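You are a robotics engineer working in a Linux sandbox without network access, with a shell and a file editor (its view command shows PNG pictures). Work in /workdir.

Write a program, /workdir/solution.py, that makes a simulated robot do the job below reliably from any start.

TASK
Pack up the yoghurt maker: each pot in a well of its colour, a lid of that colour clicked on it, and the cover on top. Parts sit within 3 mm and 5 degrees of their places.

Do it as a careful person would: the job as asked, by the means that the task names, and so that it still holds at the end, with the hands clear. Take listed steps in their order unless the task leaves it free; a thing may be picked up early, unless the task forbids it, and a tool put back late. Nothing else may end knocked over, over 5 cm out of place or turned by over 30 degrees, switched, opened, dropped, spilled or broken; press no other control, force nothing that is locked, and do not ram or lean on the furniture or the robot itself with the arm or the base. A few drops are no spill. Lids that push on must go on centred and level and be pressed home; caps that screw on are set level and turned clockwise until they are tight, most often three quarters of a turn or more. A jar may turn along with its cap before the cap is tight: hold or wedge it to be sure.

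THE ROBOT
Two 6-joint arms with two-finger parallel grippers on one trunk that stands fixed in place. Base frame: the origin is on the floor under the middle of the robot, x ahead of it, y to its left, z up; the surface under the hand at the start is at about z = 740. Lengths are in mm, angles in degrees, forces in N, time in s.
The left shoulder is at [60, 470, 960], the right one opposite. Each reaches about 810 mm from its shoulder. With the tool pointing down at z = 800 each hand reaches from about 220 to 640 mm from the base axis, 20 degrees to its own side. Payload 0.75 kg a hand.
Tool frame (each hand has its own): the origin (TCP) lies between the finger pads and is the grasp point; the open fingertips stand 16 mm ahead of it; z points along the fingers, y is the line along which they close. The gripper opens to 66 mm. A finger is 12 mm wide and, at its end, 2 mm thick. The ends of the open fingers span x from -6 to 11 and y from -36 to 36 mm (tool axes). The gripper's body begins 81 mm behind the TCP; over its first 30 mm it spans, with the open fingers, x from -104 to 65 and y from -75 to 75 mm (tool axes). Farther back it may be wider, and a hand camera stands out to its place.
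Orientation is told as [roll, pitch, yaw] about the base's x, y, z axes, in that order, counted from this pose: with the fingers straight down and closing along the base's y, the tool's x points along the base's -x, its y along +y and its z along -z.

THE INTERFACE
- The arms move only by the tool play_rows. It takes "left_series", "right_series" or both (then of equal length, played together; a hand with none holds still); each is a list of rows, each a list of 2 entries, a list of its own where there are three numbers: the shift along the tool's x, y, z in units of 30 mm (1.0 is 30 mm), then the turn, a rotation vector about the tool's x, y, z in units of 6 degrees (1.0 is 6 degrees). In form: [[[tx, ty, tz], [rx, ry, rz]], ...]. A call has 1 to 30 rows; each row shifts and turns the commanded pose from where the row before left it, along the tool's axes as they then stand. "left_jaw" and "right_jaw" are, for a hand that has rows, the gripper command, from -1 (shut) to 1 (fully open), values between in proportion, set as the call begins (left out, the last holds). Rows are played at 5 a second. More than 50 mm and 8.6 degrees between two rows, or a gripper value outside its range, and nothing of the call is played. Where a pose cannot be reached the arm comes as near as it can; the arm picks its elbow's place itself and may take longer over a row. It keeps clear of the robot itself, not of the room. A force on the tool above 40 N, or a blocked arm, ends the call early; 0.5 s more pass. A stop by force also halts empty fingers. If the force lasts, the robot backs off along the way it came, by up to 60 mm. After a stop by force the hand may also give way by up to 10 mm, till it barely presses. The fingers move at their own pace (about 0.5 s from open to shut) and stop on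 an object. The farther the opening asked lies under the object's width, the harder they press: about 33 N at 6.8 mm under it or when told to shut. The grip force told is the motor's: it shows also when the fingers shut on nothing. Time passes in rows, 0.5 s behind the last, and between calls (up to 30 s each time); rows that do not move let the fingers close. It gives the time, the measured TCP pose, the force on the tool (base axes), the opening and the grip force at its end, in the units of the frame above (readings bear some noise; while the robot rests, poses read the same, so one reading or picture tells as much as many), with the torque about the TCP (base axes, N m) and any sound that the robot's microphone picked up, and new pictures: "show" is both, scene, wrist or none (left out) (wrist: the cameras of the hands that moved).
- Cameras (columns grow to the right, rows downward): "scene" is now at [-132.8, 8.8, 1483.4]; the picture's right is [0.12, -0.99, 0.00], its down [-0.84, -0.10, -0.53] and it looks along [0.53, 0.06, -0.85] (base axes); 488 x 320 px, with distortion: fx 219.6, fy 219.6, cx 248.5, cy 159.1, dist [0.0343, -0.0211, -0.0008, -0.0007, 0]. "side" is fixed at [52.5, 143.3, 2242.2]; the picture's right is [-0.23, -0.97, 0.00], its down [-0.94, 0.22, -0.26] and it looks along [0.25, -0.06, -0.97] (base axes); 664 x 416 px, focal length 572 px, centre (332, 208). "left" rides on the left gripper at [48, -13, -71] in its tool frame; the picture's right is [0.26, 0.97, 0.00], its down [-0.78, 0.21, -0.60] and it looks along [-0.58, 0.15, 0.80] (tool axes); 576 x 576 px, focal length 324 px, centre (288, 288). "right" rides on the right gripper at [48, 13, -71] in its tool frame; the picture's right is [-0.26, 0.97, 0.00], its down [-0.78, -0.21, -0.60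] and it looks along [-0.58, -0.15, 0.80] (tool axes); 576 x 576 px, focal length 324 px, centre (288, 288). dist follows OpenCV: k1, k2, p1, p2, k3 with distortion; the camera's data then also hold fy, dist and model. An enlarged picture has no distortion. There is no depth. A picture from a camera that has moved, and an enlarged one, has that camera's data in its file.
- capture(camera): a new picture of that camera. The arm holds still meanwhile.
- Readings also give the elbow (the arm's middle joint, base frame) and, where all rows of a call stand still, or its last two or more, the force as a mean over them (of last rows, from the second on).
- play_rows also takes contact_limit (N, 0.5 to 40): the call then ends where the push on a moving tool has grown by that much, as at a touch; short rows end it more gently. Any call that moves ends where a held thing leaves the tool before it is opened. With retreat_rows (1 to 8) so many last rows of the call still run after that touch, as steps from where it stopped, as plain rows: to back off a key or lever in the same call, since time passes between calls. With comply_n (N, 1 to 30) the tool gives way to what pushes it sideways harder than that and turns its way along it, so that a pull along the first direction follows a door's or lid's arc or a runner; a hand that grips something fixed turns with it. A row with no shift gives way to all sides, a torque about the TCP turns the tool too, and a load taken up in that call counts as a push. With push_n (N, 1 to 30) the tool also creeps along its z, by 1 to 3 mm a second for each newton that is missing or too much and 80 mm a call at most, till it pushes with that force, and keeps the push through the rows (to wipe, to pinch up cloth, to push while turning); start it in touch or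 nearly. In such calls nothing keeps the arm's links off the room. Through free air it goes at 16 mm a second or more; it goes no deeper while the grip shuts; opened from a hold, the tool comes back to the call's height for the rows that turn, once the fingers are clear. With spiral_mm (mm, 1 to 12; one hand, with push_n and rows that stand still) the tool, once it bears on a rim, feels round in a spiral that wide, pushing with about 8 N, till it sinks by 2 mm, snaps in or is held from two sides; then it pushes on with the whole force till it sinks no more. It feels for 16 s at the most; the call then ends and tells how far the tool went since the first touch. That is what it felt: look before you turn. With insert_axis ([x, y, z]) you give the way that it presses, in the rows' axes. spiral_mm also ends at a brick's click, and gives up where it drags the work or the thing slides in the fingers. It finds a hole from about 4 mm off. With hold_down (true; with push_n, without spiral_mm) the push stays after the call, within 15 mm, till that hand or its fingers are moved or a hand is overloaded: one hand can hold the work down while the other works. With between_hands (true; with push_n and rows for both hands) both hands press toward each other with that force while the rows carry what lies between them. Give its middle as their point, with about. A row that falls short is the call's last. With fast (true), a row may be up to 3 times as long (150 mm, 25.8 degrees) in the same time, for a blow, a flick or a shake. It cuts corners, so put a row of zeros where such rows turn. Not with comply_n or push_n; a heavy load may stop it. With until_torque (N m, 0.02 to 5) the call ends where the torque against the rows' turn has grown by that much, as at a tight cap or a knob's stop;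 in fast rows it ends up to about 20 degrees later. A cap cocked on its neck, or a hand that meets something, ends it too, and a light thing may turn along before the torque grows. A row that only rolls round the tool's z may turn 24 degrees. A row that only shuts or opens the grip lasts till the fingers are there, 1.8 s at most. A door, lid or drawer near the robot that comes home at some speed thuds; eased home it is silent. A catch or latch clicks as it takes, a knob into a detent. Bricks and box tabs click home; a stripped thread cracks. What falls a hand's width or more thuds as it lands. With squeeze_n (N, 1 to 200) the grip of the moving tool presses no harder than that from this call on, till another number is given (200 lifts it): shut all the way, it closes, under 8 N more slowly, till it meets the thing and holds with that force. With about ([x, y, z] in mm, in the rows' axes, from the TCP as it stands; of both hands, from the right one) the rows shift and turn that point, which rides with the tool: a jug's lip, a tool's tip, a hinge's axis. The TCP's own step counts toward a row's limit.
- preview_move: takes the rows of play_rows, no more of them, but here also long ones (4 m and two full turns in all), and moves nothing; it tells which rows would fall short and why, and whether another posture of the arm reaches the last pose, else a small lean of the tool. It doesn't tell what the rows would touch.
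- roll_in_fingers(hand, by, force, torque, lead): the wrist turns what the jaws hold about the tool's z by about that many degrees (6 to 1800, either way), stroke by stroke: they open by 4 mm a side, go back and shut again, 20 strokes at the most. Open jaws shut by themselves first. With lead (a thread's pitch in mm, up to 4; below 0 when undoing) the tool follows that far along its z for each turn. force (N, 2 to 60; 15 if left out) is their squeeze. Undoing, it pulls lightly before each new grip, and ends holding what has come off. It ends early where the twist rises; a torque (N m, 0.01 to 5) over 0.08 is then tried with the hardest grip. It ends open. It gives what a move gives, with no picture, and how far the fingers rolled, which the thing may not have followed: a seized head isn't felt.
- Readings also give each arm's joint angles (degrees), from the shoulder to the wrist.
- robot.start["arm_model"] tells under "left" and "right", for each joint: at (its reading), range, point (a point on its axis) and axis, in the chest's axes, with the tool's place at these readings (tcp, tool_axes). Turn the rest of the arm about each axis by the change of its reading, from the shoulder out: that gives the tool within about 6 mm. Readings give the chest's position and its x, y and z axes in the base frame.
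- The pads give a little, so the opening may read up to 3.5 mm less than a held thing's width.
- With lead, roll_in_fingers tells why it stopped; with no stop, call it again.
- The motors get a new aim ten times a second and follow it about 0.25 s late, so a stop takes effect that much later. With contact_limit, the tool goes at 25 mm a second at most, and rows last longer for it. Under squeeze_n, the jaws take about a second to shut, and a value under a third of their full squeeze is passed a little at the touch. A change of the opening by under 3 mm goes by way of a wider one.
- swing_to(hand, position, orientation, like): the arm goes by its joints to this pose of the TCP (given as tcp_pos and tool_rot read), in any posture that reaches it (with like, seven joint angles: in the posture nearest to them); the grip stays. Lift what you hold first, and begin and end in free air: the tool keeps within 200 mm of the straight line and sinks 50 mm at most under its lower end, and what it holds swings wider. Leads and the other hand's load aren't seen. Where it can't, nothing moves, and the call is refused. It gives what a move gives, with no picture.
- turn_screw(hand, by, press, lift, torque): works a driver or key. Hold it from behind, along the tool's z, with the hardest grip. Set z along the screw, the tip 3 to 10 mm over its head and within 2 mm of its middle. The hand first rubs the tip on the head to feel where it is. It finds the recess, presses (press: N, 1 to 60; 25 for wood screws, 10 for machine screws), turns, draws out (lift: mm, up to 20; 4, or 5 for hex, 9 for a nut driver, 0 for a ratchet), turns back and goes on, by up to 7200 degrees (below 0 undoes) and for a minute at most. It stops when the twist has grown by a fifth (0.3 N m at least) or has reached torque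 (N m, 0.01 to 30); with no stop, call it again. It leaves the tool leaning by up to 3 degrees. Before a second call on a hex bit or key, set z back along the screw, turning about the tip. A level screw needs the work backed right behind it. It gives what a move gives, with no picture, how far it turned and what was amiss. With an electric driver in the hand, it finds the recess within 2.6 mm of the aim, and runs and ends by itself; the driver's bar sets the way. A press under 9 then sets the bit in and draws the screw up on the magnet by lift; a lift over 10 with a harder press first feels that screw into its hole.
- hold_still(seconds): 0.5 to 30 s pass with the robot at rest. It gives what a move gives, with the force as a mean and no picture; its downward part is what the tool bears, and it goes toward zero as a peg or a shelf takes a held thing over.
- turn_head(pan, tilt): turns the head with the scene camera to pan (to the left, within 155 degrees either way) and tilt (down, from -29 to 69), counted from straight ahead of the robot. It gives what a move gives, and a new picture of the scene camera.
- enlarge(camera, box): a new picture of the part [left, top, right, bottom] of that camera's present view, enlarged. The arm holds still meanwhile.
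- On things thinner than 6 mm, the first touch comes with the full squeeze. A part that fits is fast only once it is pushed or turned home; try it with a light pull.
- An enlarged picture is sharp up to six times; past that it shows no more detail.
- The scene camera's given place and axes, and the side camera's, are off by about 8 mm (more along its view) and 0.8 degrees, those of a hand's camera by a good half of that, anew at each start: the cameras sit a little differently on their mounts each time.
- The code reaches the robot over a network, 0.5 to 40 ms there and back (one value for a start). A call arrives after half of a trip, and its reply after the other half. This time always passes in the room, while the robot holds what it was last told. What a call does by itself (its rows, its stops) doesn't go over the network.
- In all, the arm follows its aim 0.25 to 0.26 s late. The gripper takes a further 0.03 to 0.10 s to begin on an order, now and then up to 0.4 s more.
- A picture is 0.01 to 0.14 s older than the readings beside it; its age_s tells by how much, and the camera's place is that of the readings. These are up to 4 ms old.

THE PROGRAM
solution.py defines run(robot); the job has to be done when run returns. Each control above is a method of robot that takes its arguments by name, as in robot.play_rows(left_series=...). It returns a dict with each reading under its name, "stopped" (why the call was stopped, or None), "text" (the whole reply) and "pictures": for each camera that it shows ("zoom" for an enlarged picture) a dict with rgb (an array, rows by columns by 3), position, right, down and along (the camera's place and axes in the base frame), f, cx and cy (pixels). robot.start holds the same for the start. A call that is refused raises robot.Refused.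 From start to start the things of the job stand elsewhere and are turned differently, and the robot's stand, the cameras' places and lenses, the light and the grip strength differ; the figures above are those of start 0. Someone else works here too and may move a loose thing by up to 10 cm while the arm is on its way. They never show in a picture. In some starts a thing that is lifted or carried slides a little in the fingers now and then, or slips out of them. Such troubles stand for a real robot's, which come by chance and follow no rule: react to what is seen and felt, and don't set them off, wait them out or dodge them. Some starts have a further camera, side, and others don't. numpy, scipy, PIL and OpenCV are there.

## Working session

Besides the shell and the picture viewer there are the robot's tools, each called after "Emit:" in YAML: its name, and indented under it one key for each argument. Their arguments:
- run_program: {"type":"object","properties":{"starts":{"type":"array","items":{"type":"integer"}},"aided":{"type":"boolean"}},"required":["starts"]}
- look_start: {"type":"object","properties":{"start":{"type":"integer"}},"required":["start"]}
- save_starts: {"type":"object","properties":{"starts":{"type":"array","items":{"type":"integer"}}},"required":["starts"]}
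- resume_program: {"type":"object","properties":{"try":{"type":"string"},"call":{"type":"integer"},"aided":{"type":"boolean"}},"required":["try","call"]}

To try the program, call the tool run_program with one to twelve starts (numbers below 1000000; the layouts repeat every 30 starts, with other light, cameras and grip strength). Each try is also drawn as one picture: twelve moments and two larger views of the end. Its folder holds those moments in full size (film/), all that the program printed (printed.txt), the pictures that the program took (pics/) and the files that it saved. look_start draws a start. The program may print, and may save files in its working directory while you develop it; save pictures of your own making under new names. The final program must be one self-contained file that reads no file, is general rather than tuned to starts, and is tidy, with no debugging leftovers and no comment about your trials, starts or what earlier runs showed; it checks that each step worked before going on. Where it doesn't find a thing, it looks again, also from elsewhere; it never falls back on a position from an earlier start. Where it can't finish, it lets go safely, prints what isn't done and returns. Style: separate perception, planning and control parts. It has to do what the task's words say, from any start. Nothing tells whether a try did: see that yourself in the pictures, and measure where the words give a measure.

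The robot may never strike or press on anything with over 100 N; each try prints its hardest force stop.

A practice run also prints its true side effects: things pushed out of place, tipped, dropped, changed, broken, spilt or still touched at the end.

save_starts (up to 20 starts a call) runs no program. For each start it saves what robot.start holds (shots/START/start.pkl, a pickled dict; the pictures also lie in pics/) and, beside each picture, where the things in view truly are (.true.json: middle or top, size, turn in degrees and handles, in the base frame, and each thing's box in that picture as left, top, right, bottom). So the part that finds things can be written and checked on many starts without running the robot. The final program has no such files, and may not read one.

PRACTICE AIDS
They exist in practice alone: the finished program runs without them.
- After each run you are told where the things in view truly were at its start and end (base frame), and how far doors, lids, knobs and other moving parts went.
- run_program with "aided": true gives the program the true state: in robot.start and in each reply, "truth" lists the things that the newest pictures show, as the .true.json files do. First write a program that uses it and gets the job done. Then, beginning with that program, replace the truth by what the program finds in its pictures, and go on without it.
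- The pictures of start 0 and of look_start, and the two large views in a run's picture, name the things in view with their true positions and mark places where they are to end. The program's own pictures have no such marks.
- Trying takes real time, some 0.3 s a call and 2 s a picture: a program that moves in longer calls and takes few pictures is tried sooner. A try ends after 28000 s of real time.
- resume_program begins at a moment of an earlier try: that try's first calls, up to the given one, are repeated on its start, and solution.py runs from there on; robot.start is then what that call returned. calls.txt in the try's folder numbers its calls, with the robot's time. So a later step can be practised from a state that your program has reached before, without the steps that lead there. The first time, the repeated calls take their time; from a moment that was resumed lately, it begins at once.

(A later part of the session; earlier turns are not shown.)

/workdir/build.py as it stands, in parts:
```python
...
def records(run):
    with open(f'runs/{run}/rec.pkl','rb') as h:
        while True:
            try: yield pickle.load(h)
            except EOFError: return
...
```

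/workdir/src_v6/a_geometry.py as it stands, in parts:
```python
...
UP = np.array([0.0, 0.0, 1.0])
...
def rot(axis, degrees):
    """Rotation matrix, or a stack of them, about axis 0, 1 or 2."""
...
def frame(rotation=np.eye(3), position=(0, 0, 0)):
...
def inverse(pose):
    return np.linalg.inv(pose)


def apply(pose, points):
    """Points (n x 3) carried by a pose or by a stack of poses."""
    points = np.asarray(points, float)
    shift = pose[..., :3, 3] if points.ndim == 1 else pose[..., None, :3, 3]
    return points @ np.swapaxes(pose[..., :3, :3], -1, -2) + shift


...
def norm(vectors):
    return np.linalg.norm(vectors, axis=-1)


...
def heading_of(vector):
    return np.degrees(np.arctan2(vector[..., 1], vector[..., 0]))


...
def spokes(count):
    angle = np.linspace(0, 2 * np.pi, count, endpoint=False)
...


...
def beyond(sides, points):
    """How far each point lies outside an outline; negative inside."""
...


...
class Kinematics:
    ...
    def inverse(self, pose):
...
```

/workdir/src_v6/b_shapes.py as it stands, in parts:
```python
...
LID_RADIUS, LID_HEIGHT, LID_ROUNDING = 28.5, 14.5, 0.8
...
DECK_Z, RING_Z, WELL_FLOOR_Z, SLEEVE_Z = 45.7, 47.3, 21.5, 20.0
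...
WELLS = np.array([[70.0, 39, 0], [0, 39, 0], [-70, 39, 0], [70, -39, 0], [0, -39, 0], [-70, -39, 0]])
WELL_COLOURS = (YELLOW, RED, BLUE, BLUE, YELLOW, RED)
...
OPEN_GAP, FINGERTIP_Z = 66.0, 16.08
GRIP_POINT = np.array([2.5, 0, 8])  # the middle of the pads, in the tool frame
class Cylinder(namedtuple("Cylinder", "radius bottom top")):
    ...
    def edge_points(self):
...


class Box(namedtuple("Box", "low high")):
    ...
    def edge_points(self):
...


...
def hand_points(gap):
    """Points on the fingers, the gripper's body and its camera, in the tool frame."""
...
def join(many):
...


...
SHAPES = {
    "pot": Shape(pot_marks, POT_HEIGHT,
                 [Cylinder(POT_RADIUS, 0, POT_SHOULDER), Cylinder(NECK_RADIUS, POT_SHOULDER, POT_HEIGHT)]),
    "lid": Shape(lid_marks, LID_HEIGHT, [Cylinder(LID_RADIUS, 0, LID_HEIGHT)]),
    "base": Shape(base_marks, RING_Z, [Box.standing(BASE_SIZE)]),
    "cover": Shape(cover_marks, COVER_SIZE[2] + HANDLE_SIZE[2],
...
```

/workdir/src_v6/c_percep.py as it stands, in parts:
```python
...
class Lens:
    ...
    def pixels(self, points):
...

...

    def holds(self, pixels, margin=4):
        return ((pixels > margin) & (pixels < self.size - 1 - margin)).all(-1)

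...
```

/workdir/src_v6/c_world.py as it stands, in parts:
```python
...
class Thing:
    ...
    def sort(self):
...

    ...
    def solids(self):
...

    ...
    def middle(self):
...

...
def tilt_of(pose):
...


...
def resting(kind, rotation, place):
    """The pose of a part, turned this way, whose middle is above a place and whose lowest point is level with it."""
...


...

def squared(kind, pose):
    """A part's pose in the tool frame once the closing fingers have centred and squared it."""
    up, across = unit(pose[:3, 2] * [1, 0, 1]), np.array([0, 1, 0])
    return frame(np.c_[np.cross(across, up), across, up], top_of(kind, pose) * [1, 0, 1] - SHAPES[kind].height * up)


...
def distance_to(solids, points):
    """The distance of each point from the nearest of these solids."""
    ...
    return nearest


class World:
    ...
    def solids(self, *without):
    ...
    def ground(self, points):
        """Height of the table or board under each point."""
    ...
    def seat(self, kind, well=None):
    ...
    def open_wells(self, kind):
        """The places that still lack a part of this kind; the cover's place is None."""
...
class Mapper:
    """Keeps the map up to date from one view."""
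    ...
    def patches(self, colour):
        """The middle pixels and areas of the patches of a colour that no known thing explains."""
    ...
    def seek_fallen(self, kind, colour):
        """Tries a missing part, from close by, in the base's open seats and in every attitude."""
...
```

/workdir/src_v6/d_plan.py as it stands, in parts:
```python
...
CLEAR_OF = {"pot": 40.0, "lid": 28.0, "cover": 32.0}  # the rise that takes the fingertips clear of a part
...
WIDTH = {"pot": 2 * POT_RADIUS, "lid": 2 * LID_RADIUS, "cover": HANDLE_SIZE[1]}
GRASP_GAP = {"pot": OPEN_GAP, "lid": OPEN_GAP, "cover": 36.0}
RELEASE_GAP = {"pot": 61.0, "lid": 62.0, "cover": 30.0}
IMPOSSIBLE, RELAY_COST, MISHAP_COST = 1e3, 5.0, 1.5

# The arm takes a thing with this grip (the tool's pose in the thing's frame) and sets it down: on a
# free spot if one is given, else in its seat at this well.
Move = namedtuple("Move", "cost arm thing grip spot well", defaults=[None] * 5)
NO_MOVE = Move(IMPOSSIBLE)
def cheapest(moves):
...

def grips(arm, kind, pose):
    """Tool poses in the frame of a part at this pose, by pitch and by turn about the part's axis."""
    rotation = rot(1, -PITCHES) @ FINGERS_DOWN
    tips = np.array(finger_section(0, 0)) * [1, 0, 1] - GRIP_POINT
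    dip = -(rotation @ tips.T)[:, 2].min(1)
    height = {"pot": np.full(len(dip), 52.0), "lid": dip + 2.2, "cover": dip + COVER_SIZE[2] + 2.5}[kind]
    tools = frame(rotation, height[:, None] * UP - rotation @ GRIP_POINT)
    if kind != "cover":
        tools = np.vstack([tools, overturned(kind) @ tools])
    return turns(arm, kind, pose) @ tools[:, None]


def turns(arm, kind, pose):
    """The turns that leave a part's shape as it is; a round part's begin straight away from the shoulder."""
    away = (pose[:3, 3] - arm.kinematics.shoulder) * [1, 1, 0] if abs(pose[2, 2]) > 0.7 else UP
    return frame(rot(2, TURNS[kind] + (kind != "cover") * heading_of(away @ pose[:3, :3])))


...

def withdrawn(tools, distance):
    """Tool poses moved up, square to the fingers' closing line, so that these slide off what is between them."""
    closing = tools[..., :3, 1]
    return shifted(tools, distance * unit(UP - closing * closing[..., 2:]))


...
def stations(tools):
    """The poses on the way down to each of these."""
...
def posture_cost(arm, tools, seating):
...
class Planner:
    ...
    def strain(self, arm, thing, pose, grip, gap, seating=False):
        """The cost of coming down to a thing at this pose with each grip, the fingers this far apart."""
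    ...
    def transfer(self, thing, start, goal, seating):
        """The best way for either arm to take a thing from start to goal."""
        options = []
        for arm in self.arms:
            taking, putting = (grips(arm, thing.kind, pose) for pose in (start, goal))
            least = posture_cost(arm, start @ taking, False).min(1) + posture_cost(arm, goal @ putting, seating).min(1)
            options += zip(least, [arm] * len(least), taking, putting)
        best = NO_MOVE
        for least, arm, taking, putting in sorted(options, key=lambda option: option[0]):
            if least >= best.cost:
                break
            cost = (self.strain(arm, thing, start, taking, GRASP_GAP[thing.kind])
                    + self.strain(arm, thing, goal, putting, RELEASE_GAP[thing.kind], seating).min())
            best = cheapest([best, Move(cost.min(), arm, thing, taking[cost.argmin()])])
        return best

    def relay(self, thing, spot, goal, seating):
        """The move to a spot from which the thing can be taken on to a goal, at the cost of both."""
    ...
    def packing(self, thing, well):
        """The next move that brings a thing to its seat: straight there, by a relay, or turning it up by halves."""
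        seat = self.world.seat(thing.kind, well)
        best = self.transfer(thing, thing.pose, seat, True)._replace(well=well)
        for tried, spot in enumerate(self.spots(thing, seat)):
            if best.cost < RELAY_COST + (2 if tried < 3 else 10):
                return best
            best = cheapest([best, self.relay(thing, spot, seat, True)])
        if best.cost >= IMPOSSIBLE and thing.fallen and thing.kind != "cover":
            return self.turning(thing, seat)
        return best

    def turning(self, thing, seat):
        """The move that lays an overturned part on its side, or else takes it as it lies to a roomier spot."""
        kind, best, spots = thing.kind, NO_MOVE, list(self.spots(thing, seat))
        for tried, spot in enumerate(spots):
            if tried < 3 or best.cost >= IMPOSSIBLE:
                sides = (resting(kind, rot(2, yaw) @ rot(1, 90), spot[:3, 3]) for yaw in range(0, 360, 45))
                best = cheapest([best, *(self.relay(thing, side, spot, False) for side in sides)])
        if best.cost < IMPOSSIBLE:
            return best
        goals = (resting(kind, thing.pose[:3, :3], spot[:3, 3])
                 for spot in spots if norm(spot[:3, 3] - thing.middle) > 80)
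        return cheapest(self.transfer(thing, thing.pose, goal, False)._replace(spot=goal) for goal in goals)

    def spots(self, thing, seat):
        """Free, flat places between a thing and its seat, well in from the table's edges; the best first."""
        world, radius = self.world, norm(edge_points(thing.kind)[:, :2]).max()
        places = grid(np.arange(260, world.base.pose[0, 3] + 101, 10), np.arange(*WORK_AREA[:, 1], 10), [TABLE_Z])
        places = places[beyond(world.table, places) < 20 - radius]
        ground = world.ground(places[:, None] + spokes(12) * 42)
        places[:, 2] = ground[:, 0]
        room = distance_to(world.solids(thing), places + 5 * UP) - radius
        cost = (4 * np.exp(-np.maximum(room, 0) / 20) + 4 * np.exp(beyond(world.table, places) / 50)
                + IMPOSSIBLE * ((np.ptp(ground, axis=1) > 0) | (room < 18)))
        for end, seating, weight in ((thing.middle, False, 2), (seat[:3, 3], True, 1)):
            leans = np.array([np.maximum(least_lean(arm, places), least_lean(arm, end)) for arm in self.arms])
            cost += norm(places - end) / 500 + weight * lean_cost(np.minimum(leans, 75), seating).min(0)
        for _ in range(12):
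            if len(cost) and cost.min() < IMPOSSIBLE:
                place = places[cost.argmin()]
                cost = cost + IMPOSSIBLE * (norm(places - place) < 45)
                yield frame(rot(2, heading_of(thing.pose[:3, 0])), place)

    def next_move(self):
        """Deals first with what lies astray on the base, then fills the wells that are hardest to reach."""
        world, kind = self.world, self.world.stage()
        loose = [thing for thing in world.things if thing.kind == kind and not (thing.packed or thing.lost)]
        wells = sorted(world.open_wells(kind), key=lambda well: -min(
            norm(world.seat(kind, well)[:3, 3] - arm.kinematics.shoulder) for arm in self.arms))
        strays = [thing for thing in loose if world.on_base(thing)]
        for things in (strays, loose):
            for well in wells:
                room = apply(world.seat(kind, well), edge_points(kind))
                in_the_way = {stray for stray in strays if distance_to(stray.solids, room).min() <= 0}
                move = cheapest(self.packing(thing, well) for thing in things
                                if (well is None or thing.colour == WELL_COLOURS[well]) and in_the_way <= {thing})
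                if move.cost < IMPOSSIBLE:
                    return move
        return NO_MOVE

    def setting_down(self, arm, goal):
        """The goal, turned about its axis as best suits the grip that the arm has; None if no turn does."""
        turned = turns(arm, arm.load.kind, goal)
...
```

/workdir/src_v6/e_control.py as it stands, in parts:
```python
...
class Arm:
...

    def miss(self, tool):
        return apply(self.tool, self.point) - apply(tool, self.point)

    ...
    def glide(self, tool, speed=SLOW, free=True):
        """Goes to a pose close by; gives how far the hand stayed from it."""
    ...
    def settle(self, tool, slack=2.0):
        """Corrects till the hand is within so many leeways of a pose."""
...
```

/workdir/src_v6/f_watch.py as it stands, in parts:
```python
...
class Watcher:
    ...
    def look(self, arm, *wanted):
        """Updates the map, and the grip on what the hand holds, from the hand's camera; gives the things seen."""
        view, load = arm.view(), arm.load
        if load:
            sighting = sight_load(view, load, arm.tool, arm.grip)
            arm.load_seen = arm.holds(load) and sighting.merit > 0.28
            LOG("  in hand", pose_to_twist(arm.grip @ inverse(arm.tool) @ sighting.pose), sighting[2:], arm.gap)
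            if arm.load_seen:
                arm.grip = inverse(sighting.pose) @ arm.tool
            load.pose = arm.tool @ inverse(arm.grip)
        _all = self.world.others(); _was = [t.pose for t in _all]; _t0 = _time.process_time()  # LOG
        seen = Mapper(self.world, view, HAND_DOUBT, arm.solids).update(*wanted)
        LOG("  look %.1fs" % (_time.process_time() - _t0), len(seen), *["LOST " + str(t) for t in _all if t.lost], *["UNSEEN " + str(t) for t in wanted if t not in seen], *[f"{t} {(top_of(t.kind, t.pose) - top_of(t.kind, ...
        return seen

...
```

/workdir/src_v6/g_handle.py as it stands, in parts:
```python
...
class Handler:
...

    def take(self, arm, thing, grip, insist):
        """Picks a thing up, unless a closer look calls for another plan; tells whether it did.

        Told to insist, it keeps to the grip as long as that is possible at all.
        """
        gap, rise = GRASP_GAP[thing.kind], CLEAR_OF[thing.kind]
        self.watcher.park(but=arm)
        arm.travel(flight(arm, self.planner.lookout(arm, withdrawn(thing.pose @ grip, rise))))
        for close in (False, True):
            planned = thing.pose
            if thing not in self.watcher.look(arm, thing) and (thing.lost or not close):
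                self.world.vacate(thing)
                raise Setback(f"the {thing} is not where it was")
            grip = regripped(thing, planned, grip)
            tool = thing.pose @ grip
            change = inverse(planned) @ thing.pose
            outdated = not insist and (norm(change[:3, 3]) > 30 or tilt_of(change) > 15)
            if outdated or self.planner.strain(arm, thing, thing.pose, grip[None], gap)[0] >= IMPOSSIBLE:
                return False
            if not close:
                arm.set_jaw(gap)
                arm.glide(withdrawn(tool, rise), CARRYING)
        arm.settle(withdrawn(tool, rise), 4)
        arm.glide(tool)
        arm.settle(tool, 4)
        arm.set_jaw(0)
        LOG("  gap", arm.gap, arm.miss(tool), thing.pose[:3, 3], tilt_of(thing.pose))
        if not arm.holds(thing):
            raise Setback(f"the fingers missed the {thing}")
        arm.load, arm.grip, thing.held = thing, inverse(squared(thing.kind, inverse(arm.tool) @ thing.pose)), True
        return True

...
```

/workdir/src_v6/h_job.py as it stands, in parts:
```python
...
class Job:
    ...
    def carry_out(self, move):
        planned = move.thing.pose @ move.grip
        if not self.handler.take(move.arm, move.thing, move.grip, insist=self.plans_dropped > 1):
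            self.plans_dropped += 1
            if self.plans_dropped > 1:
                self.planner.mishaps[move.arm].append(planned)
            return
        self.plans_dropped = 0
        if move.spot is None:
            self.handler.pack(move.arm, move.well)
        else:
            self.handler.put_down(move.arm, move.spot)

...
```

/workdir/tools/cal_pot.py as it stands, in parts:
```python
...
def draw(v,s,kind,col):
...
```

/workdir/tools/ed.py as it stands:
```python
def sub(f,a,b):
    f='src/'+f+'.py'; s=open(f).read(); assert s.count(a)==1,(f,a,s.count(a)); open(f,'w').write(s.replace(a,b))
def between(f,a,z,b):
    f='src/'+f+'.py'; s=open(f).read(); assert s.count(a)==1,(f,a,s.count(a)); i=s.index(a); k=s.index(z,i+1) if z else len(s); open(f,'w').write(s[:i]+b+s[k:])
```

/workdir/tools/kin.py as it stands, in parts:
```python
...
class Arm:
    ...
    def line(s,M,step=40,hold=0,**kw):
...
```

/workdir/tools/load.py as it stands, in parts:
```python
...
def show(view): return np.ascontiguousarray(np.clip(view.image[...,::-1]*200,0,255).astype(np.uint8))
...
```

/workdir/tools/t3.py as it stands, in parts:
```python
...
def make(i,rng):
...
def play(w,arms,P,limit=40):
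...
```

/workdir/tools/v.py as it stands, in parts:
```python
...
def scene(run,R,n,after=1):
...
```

View /workdir/views/a.png

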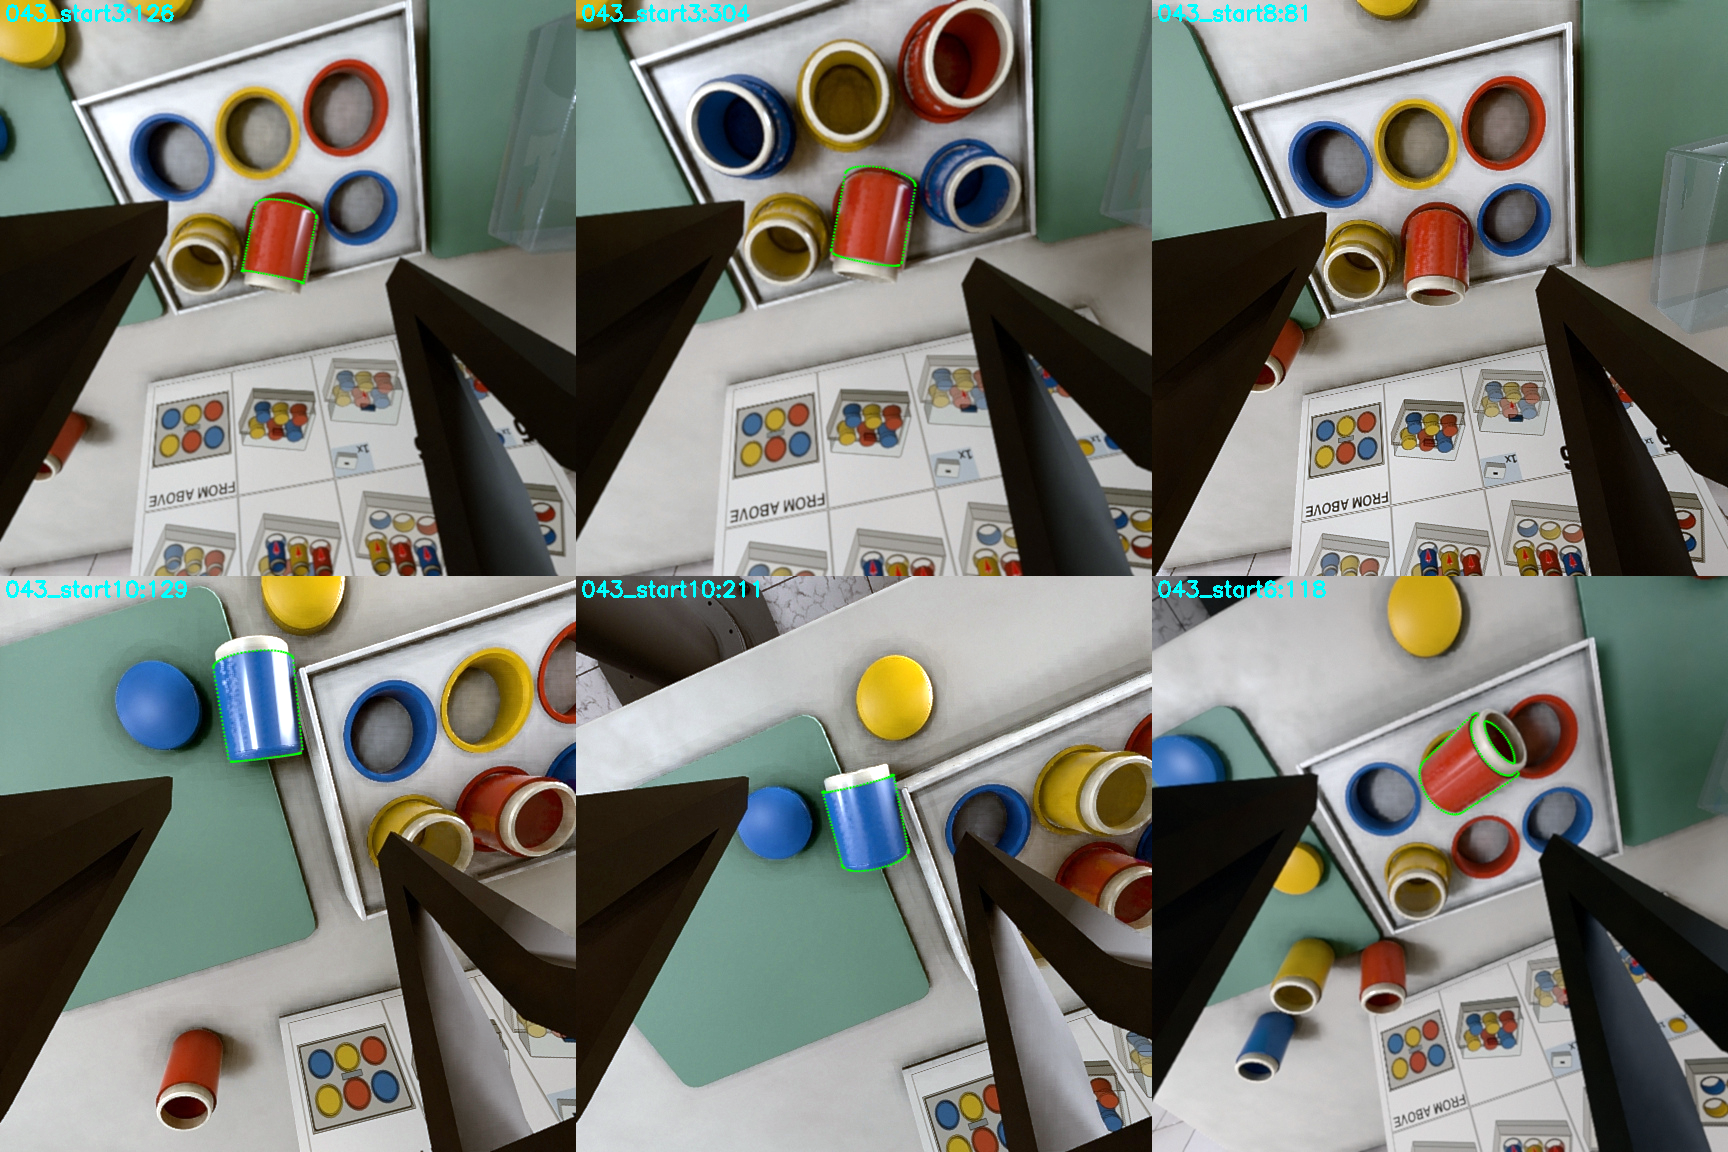

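```bash
cd /workdir && cat tools/t3.py; cat tools/f3.py; cat env.sh
```

```text
"""t3.py [starts]: runs the planner on the true layouts, checking the ways"""
exec(open('tools/load.py').read())
KIND={'yoghurt pot':'pot','pot lid':'lid','clear cover':'cover'}
class A:
    load=None; grip=None; gap=66.
def make(i,rng):
    s=pickle.load(open(f'shots/{i}/start.pkl','rb')); T=truth(i); b=[x for x in T if 'base' in x['name']][0]
    w=World(); w.base=Thing('base',None,frame(rot(2,b['yaw']),[*b['centre'][:2],740]),1); arms=[]
    for h in('left','right'):
        a=A(); a.side=h; a.kinematics=Kinematics(s,h); a.offsets=rng.normal(size=6)*JOINT_SPREAD; a.tool=parked(a.kinematics); arms.append(a)
    for t in T:
        if t['name'] in KIND: k=KIND[t['name']]; w.things.append(Thing(k,BLUE if k=='cover' else sum(x.kind==k for x in w.things)%3,frame(rot(2,t['yaw']),np.array(t['centre'])-t['size'][2]/2*UP),1))
        if 'board' in t['name']: w.boards.append((frame(rot(2,t['yaw']),[*t['centre'][:2],740]),Box.standing(np.array(t['size']))))
    w.mark_out_table(); return w,arms,Planner(w,arms)
def audit(w,a,legs,what,notes,skip=None):
    path=np.vstack([paced(a.kinematics,l,10) for l in legs]); tools=a.kinematics.forward(path)
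    low,high=a.kinematics.limits.T; q=path-a.offsets
    if (q<low).any() or (q>high).any(): notes.append(f'{what}:LIMIT{np.where(((q<low)|(q>high)).any(0))[0]}')
    pts=hand_points(a.gap)
    if a.load: pts=np.vstack([pts,apply(inverse(a.grip),edge_points(a.load.kind))])
    P=apply(tools,pts); d=distance_to(w.solids(a.load or skip),P).min(1)
    if d.min()<min(d[0],d[-1],4)-1: notes.append(f'{what}:HIT{d.min():.0f}')
    if P[...,2].min()<739: notes.append(f'{what}:TABLE')
    o=w.overhang(P[tools[:,2,3]<1060]).max(initial=0)
    if o>MOST_OVERHANG+5: notes.append(f'{what}:OVER{o:.0f}')
    gaps=[norm(a.kinematics.forward(x[-1])[:3,3]-a.kinematics.forward(y[0])[:3,3]) for x,y in zip(legs,legs[1:])]
    if max(gaps)>2 or abs(np.diff(path,axis=0)).max()>15: notes.append(f'{what}:JUMP{max(gaps):.0f}')
    rows=sum(len(paced(a.kinematics,l,CARRYING if a.load else FAST)) for l in legs)
    a.tool=tools[-1]
    return rows,(P[:,len(hand_points(a.gap)):,2].min(1).max()-740 if a.load else 0)
def play(w,arms,P,limit=40):
    out=[]; notes=[]; slow=0
    while w.stage() and len(out)<limit:
        t0=time.process_time(); m=P.next_move(); slow=max(slow,time.process_time()-t0)
        if m.cost>=IMPOSSIBLE: out.append('FAIL'); break
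        a,t=m.arm,m.thing
        for o in arms:
            if o is not a: audit(w,o,flight(o,parked(o.kinematics)),'park',notes)
        tool=t.pose@m.grip; above=withdrawn(tool,CLEAR_OF[t.kind]); lo=P.lookout(a,above)
        if lo is above: notes.append('nolookout')
        a.gap=66.; audit(w,a,flight(a,lo),'fly',notes)
        a.tool,a.load,a.grip,a.gap=tool,t,m.grip,WIDTH[t.kind]; t.held=True
        goal=P.setting_down(a,w.seat(t.kind,m.well) if m.spot is None else m.spot)
        if goal is None: out.append('NOGOAL'); break
        h={'pot':60,'lid':40,'cover':70}[t.kind] if m.spot is None else 22
        rows,top=audit(w,a,P.carriage(a,shifted(goal@m.grip,h*UP)),'carry'+t.kind,notes)
        t.pose,t.held,t.packed=goal,False,m.spot is None; a.load=None; a.gap=66.; a.tool=P.lookout(a,withdrawn(goal@m.grip,CLEAR_OF[t.kind]))
        out.append(f"{a.side[0].upper() if m.spot is None else a.side[0]}{np.degrees(np.arctan2(-m.grip[2,0],-m.grip[2,2])):.0f}:{m.cost:.0f}^{top:.0f}/{rows}")
    return out,notes,slow
if __name__=='__main__' and sys.argv[0].endswith('t3.py'):
    for i in map(int,sys.argv[1:]) if sys.argv[1:] else range(30):
        out,notes,slow=play(*make(i,np.random.default_rng(i)))
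        print(i,len(out),' '.join(out),notes,'%.1fs'%slow,flush=True)
"""f3.py [run ...]: hides the lying pots of staged runs from the map and seeks them in each view"""
exec(open('tools/v.py').read().split("if __name__")[0])
import re
def cases(runs):
    for run in runs:
        R={e['n']:e for e in records(run)}
        for l in open(f'runs/{run}/log.txt'):
            if 'VIEW' in l:
                n=int(l.split()[0]); j,arm,v=scene(run,R,n); colour=COLOURS.index(l.split()[2])
                t=[t for t in j.world.things if t.kind=='pot' and t.colour==colour and t.fallen]
                if t: yield run,n,j,arm,v,t[0]
def crop(v,t,poses,text):
    im=show(v)
    for p,c in poses: draw(im,v,'pot',t.colour,p,c)
    c=np.clip(v.pixels(t).astype(int) if isinstance(t,np.ndarray) else v.pixels(t.middle).astype(int),80,496); im=cv2.resize(im[c[1]-80:c[1]+80,c[0]-80:c[0]+80],(240,240),interpolation=cv2.INTER_CUBIC)
    cv2.putText(im,text,(3,14),0,.45,(0,0,0),3); cv2.putText(im,text,(3,14),0,.45,(255,255,0),1); return im
def montage(ims,k=8):
    while len(ims)%k: ims.append(ims[0]*0)
    cv2.imwrite('views/%s.png'%__import__('os').environ.get('OUT','a'),np.vstack([np.hstack(ims[i:i+k]) for i in range(0,len(ims),k)]))
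if __name__=='__main__':
    runs=sys.argv[1:] or [f[5:] for f in sorted(glob.glob('runs/042_*'))]; ims=[]; tally={}
    for run,n,j,arm,v,t in cases(runs):
        w=j.world; true=copy(t); t.pose=frame(position=[*(true.middle[:2]+[300,0]),740]); t.lose()
        m=Mapper(w,v,.004,arm.solids); hid=m.hider(t)
        shown=fit(v,'pot',t.colour,true.pose,[5,5,1,10,10,5],4,hid).shown
        t0=time.time(); m.update(); dt=time.time()-t0
        end=unit(v.eye-true.middle)@true.pose[:3,2]
        res='miss' if t.lost else 'far' if norm(t.middle-true.middle)>25 else 'ok' if angle_between(t.pose[:3,2],true.pose[:3,2])<15 else 'rev' if angle_between(t.pose[:3,2],true.pose[:3,2])>160 else 'bad'
        tally[res]=tally.get(res,0)+1
        if res!='ok':
            print(run[4:],n,res,'end %.2f shown %.2f dist %.0f'%(end,shown,norm(v.eye-true.middle)),'%.1fs'%dt,'' if t.lost else (t.middle-true.middle).round(),'' if t.lost else 'tilt %.0f'%tilt_of(t.pose))
            ims.append(crop(v,true,[] if t.lost else [(t.pose,(0,255,0))],f'{run[9:]}:{n} {res} {end:.2f}'))
    print(tally); ims and montage(ims)
export OMP_NUM_THREADS=1 OPENBLAS_NUM_THREADS=1 MALLOC_TRIM_THRESHOLD_=1000000000 MALLOC_MMAP_THRESHOLD_=1000000000
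```

```bash
cd /workdir && . ./env.sh && python - <<'E'
exec(open('tools/ed.py').read())
sub('d_plan','''RELEASE_GAP = {"pot": 61.0, "lid": 62.0, "cover": 30.0}
''','''RELEASE_GAP = {"pot": 61.0, "lid": 62.0, "cover": 30.0}
SNUG_PLAY, PINCH_GAP = 4.5, 30.0
''')
sub('d_plan','''# The arm takes a thing with this grip (the tool's pose in the thing's frame) and sets it down: on a
# free spot if one is given, else in its seat at this well.
Move = namedtuple("Move", "cost arm thing grip spot well", defaults=[None] * 5)''','''# The arm takes a thing with this grip (the tool's pose in the thing's frame), the fingers this far open,
# and sets it down: on a free spot if one is given, else in its seat at this well.
Move = namedtuple("Move", "cost arm thing grip gap spot well", defaults=[None] * 6)''')
sub('d_plan','''def grips(arm, kind, pose):''','''def grips(arm, kind, pose, on_pot=52.0):''')
sub('d_plan','np.full(len(dip), 52.0)','np.full(len(dip), on_pot)')
sub('d_plan','''def turns(arm, kind, pose):''','''def snug_grips(arm, kind, pose):
    """Grips for tight places, by turn, with their openings: fingertips anywhere on a pot, or a lid's edge pinched."""
    if kind == "pot":
        return [(turned @ frame(position=-4 * UP), WIDTH[kind] + SNUG_PLAY)
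                for height in (6, 18, 30, 42, 54) for turned in grips(arm, kind, pose, height)]
    pinches = (frame(rotation, [LID_RADIUS - 1, 0, LID_HEIGHT / 2] - rotation @ GRIP_POINT)
               for rotation in rot(1, -90) @ rot(2, [-90, 90]))
    return [*((turned, WIDTH[kind] + SNUG_PLAY) for turned in grips(arm, kind, pose)),
            *((turns(arm, kind, pose) @ pinch, PINCH_GAP) for pinch in pinches)]


def turns(arm, kind, pose):''')
sub('d_plan','Move(cost.min(), arm, thing, taking[cost.argmin()])','Move(cost.min(), arm, thing, taking[cost.argmin()], GRASP_GAP[thing.kind])')
between('d_plan','    def turning(','    def spots(','''    def turning(self, thing, seat):
        """The move that lays a fallen part on its side in such a way that it can be stood up next."""
        best = NO_MOVE
        for tried, spot in enumerate(self.spots(thing, seat)):
            if tried < 3 or best.cost >= IMPOSSIBLE:
                best = cheapest([best, *(self.relay(thing, side, spot, False) for side in sides(thing.kind, spot))])
        return best

    def freeing(self, thing):
        """The move that takes a part out of a tight place, by any grip that there is just room for."""
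        kind, takes = thing.kind, []
        for arm in self.arms:
            for turned, gap in snug_grips(arm, kind, thing.pose):
                cost = self.strain(arm, thing, thing.pose, turned, gap)
                takes.append(Move(cost.min(), arm, thing, turned[cost.argmin()], gap))
        spots = [spot for spot in self.spots(thing, self.world.base.pose) if norm(spot[:3, 3] - thing.middle) > 80]
        goals = [(0.5 * rank + RELAY_COST * tilt_of(goal) / 90, goal) for rank, spot in enumerate(spots)
                 for goal in (spot, *sides(kind, spot), resting(kind, rot(0, 180), spot[:3, 3]))]
        best = NO_MOVE
        for take in sorted(takes, key=lambda take: take.cost)[:24]:
            for extra, goal in goals:
                if take.cost + extra < best.cost:
                    putting = turns(take.arm, kind, goal) @ take.grip
                    extra += self.strain(take.arm, thing, goal, putting, RELEASE_GAP[kind]).min()
                    best = cheapest([best, take._replace(cost=take.cost + extra, spot=goal)])
        return best

''')
sub('d_plan','''def withdrawn(''','''def sides(kind, spot):
    """The poses of a part that lies on its side on a spot."""
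    return [resting(kind, rot(2, yaw) @ rot(1, 90), spot[:3, 3]) for yaw in range(0, 360, 45)]


def withdrawn(''')
sub('d_plan','''                if move.cost < IMPOSSIBLE:
                    return move
        return NO_MOVE''','''                if move.cost < IMPOSSIBLE:
                    return move
            move = cheapest(self.freeing(thing) for thing in things if kind != "cover")
            if move.cost < IMPOSSIBLE:
                return move
        return NO_MOVE''')
E
cat > tools/g1.py <<'E'
"""g1.py mode first last: can the planner deal with a part in a tight place? modes: lying wall cocked deck edge lean"""
exec(open('tools/t3.py').read().split("if __name__")[0])
mode=sys.argv[1]; tally={}; kind='lid' if mode in('edge','lean','lidwall','top') else 'pot'; steps=[]
def dense(kind): return np.vstack([Cylinder(27,a,a+8).edge_points() for a in range(0,61,15)]) if kind=='pot' else np.vstack([spokes(36)*r+z*UP for r in (10,20,28.5) for z in (0,7,14.5)])
for k in range(int(sys.argv[2]),int(sys.argv[3])):
    rng=np.random.default_rng(k); w,arms,P=make(k%30,rng); B=w.base.pose
    for kk in ('pot','lid')[:1+(kind=='lid')]:
        parts=[t for t in w.things if t.kind==kk]; t=parts[rng.integers(len(parts))] if kk==kind else None
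        order=sorted(range(6),key=lambda x:-min(norm(w.seat(kk,x)[:3,3]-a.kinematics.shoulder) for a in arms))
        for well in order[:rng.integers(6) if kk==kind else 6]:
            o=next((o for o in parts if o is not t and not o.packed and o.colour==WELL_COLOURS[well]),None)
            if o: o.pose=w.seat(kk,well); o.packed=True
    while True:
        yaw=rng.random()*360; others=w.solids(t,w.base)
        if mode in('lying','wall','lidwall'):
            p=t.middle+(w.base.middle-t.middle)*rng.random()+rng.normal(size=3)*70; p[2]=w.ground(p)
            pose=resting(kind,rot(2,yaw)@rot(1,90 if kind=='pot' else rng.choice([0,180,70,110])),p); d=distance_to(w.solids(t),apply(pose,dense(kind))).min()
            if d>0 and beyond(w.table,p)<0 and (d<5 or mode=='lying'): break
        if mode=='cocked':
            R=rot(2,yaw)@rot(1,rng.uniform(25,75)); m=apply(B,WELLS[rng.choice(w.open_wells('pot'))]+69*UP)+10*rot(2,yaw)[:,0]; pose=frame(R,m-34.5*R[:,2])
            if distance_to(others,apply(pose,dense(kind))).min()>0: break
        if mode=='deck':
            R=rot(2,yaw)@rot(1,90); m=apply(B,np.r_[rng.uniform(-1,1,2)*[105,80],74.]); pose=frame(R,m-34.5*R[:,2])
            if distance_to(others,apply(pose,dense(kind))).min()>0: break
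        if mode in('edge','lean','top'):
            xy=rng.uniform(-1,1,2)*[115,88]
            if (abs(xy)<[75,40]).all()==(mode=='lean'): continue
            R=rot(2,yaw)@rot(1,rng.uniform(55,125) if mode!='top' else rng.uniform(0,25)+180*rng.integers(2)); pose=resting(kind,R,apply(B,np.r_[xy,DECK_Z if mode!='top' else rng.uniform(75,100)]))
            if 0<distance_to(others,apply(pose,dense(kind))).min()+.5<2: break
    t.pose=pose; start=(apply(inverse(B),t.middle).round(),round(heading_of(pose[:3,2])),round(tilt_of(pose)))
    st=w.stage; w.stage=lambda:kind if st()==kind and not t.packed else None
    out,notes,slow=play(w,arms,P,14)
    res='ok' if t.packed else 'fail'; tally[res]=tally.get(res,0)+1; steps.append(slow)
    if res!='ok' or __import__('os').environ.get('N') and notes: print(k,res,*start,' '.join(out[-3:]),notes,'%.0fs'%slow,flush=True)
print(mode,tally,'slowest %.0f mean %.0f'%(max(steps),np.mean(steps)))
E
(time python tools/g1.py wall 0 20; python tools/g1.py deck 0 20) > /tmp/a.txt 2>&1 & (time python tools/g1.py cocked 0 20;  python tools/g1.py edge 0 20) > /tmp/b.txt 2>&1; wait; cat /tmp/a.txt /tmp/b.txt | cut -c1-170
```

```text
Still running in the background as job /tmp/bash_jobs.1000/97398d12f8b6 (pid 3700).
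```

```bash
cat /tmp/a.txt /tmp/b.txt | cut -c1-170
```

```text
wall {'ok': 20} slowest 26 mean 5

real	3m20.069s
user	3m18.443s
sys	0m0.082s
deck {'ok': 20} slowest 8 mean 1
cocked {'ok': 20} slowest 32 mean 2

real	0m43.038s
user	0m42.708s
sys	0m0.055s
0 fail [17.  5. 75.] -72 93 FAIL [] 84s
```

```bash
kill -- -$(cat /tmp/bash_jobs.1000/97398d12f8b6/pid); cd /workdir && . ./env.sh && python - <<'E'
exec(open('tools/ed.py').read())
sub('d_plan','''        best = self.transfer(thing, thing.pose, seat, True)._replace(well=well)
''','''        best = self.transfer(thing, thing.pose, seat, True)._replace(well=well)
        if best.cost >= IMPOSSIBLE and self.transfer(thing, thing.pose, thing.pose, False).cost >= IMPOSSIBLE:
            return NO_MOVE
''')
E
cat > /tmp/x.py <<'E'
import sys
sys.argv=['x','edge','0','1']
src=open('tools/g1.py').read().split("    st=w.stage")[0]
exec(src)
print(start)
for arm in arms:
    for turned,gap in snug_grips(arm,'lid',t.pose)[-2:]:
        tools=t.pose@turned; p=posture_cost(arm,tools,False); ok=p<IMPOSSIBLE
        print(arm.side,p[ok].round(1),distance_to(w.solids(t),apply(stations(tools[ok]),hand_points(gap))).min((1,2),initial=99).round(1),P.strain(arm,t,t.pose,turned,gap).min())
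E
timeout 100 python /tmp/x.py
```

```text
(array([17.,  5., 75.]), -72, 93)
left [1.5 1.2 1.2 1.4 1.6 2.1 2.6 3.3] [-3.4 -4.4 -4.9 -5.6 -4.5 -4.2 -5.9 -6.2] 1000.0260692901775
left [0.6 0.4 0.7 1.1 1.8 2.6 3.5 4.5] [-3.4 -4.6 -4.9 -4.8 -5.3 -3.5 -6.3 -5.4] 1000.0260692901775
right [3.3 2.8 3.7] [-4.2 -5.9 -6.2] 1000.0016722444349
right [3.1 2.8 4.2] [-3.5 -6.3 -5.4] 1000.0016722444349
```

```bash
cd /workdir && . ./env.sh && python - <<'E'
exec(open('tools/ed.py').read())
sub('d_plan','''    pinches = (frame(rotation, [LID_RADIUS - 1, 0, LID_HEIGHT / 2] - rotation @ GRIP_POINT)
               for rotation in rot(1, -90) @ rot(2, [-90, 90]))''','''    pinches = (frame(rotation, [LID_RADIUS + FINGERTIP_Z - depth, 0, LID_HEIGHT / 2] - 3 * rotation[:, 0])
               for rotation in rot(1, -90) @ rot(2, [-90, 90]) for depth in (10, 5))''')
sub('d_plan','4.5, 30.0','4.5, 24.0')
E
(time timeout 400 python tools/g1.py edge 0 20) > /tmp/a.txt 2>&1 & (time timeout 200 python tools/g1.py lean 0 20;  timeout 200 python tools/g1.py top 0 20) > /tmp/b.txt 2>&1; wait; cat /tmp/a.txt /tmp/b.txt | cut -c1-170
```

```text
0 fail [17.  5. 75.] -72 93 FAIL [] 1s
14 fail [51.  8. 74.] -18 89 L20:11^122/13 R25:6^127/26 FAIL ['fly:OVER124'] 3s
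edge {'fail': 2, 'ok': 18} slowest 30 mean 10

real	4m26.289s
user	4m22.179s
sys	0m0.093s
14 fail [35. 83. 75.] 82 76 L20:11^122/13 R25:6^122/25 FAIL ['fly:OVER124'] 3s
lean {'ok': 19, 'fail': 1} slowest 18 mean 6

real	2m40.154s
user	2m37.836s
sys	0m0.111s
top {'ok': 20} slowest 12 mean 4
```

```bash
cd /workdir && . ./env.sh && python - <<'E'
exec(open('tools/ed.py').read())
sub('c_world','''def squared(kind, pose):
    """A part's pose in the tool frame once the closing fingers have centred and squared it."""
''','''def pinched(pose):
    """Whether a part at this pose in the tool frame has its axis along the fingers' closing line."""
    return abs(pose[1, 2]) > 0.7


def squared(kind, pose):
    """A part's pose in the tool frame once the closing fingers have centred and squared it."""
    if pinched(pose):
        return pose
''')
between('e_control','    def holds(','    def miss(','''    def holds(self, kind, grip):
        """Whether the fingers have closed across a part's full width, or round a pot's neck."""
        width = SHAPES[kind].height if pinched(inverse(grip)) else WIDTH[kind]
        return -(9 if kind == "pot" else 3.8) < self.gap - width < 2.5

''')
sub('f_watch','arm.holds(load)','arm.holds(load.kind, arm.grip)')
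sub('g_handle','def take(self, arm, thing, grip, insist):','def take(self, move, insist):')
sub('g_handle','''        gap, rise = GRASP_GAP[thing.kind], CLEAR_OF[thing.kind]
''','''        arm, thing, grip, gap, rise = move.arm, move.thing, move.grip, move.gap, CLEAR_OF[move.thing.kind]
''')
sub('g_handle','''        arm.settle(withdrawn(tool, rise), 4)
        arm.glide(tool)
''','''        arm.settle(withdrawn(tool, rise), 4)
        if gap < GRASP_GAP[thing.kind]:
            arm.settle(withdrawn(tool, rise / 2))
        arm.glide(tool)
''')
sub('g_handle','arm.holds(thing)','arm.holds(thing.kind, grip)')
sub('h_job','self.handler.take(move.arm, move.thing, move.grip, insist','self.handler.take(move, insist')
E
cat > tools/g2.py <<'E'
"""g2.py run:n ...: the best fits that seek_fallen makes"""
exec(open('tools/v.py').read().split("if __name__")[0])
ims=[]; last=None; _fit=fit
for a in sys.argv[1:]:
    run,n=a.split(':'); n=int(n)
    if run!=last: R={e['n']:e for e in records(run)}; last=run
    j,arm,v=scene(run,R,n,0); w=j.world; t=[t for t in w.things if t.lost][0]; F=[]
    def fit(*x):
        s=_fit(*x); x[1]==t.kind and F.append(s); return s
    m=Mapper(w,v,.004,arm.solids); pa=list(m.patches(t.colour)); t0=time.time(); m.seek_fallen(*t.sort); im=cv2.resize(show(v),None,fx=2,fy=2,interpolation=cv2.INTER_CUBIC)
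    print(a,'LOST' if t.lost else 'found',[(p.round(),round(s)) for p,s in pa],'%.1fs'%(time.time()-t0)); F.sort(key=lambda s:-s.merit)
    for s,c in zip(F,((0,255,0),(255,0,255),(255,255,0))):
        print('   ',Thing(*t.sort,s.pose,0).middle.round(),s.pose[:3,2],'shown %.2f support %.2f'%s[2:]); c[0] or draw(im,v,*t.sort,s.pose,c,2)
    c=np.clip(2*v.pixels(w.base.middle+40*UP),288,864).astype(int); im=im[c[1]-288:c[1]+288,c[0]-288:c[0]+288].copy()
    cv2.putText(im,a,(5,20),0,.7,(255,255,0),2); ims.append(im)
while len(ims)%3 and len(ims)>3: ims.append(ims[0]*0)
cv2.imwrite('views/a.png',np.vstack([np.hstack(ims[i:i+3]) for i in range(0,len(ims),3)]))
E
python tools/g2.py 044_start15:315 044_start15:332 044_start11:231 044_start11:233 044_start11:247 043_start8:81
```

```text
044_start15:315 LOST [(array([321., 250.]), 1950), (array([175., 405.]), 417), (array([270., 420.]), 419), (array([241., 434.]), 368), (array([145., 437.]), 538)] 2.1s
    [538. 290. 821.] [-0.01 -0.17  0.99] shown 0.60 support 0.78
    [827.  31. 753.] [ 0.14 -0.17  0.98] shown 1.00 support 0.58
    [558. 261. 858.] [-0.07  0.94  0.32] shown 0.81 support 0.47
044_start15:332 LOST [(array([240., 283.]), 1360), (array([192., 439.]), 434), (array([161., 452.]), 385)] 2.1s
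    [535. 298. 817.] [-0.14 -0.01  0.99] shown 0.62 support 0.96
    [582. 261. 815.] [-0.17 -0.88  0.44] shown 0.35 support 0.86
    [572. 266. 843.] [-0.07 -0.93  0.35] shown 0.87 support 0.59
044_start11:231 LOST [(array([280., 278.]), 2604), (array([244., 506.]), 463), (array([155., 509.]), 465), (array([219., 524.]), 367), (array([129., 545.]), 575)] 2.0s
    [460. 272. 817.] [-0.87 -0.41  0.28] shown 0.55 support 1.00
    [460. 272. 816.] [-0.86 -0.41  0.29] shown 0.54 support 1.00
    [462. 273. 817.] [0.64 0.41 0.65] shown 0.50 support 1.00
044_start11:233 LOST [(array([327., 263.]), 1902)] 1.3s
    [460. 273. 817.] [-0.87 -0.41  0.29] shown 0.68 support 0.93
    [460. 273. 817.] [-0.87 -0.41  0.29] shown 0.68 support 0.91
    [462. 273. 815.] [0.81 0.57 0.12] shown 0.54 support 0.93
044_start11:247 LOST [(array([300., 251.]), 2581), (array([266., 491.]), 463), (array([176., 496.]), 456), (array([241., 509.]), 361), (array([151., 532.]), 568)] 2.0s
    [413. 229. 821.] [-0.1  -0.06  0.99] shown 0.61 support 0.98
    [460. 272. 817.] [-0.87 -0.41  0.27] shown 0.46 support 1.00
    [460. 272. 817.] [-0.87 -0.41  0.28] shown 0.46 support 1.00
043_start8:81 LOST [(array([214., 422.]), 432), (array([297., 425.]), 440)] 1.9s
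    [480. 295. 803.] [0.1  0.16 0.98] shown 0.99 support 0.33
    [830. 179. 771.] [-0.1  -0.95 -0.29] shown 1.00 support 0.27
    [829. 171. 770.] [ 0.83 -0.01 -0.55] shown 1.00 support 0.25
```

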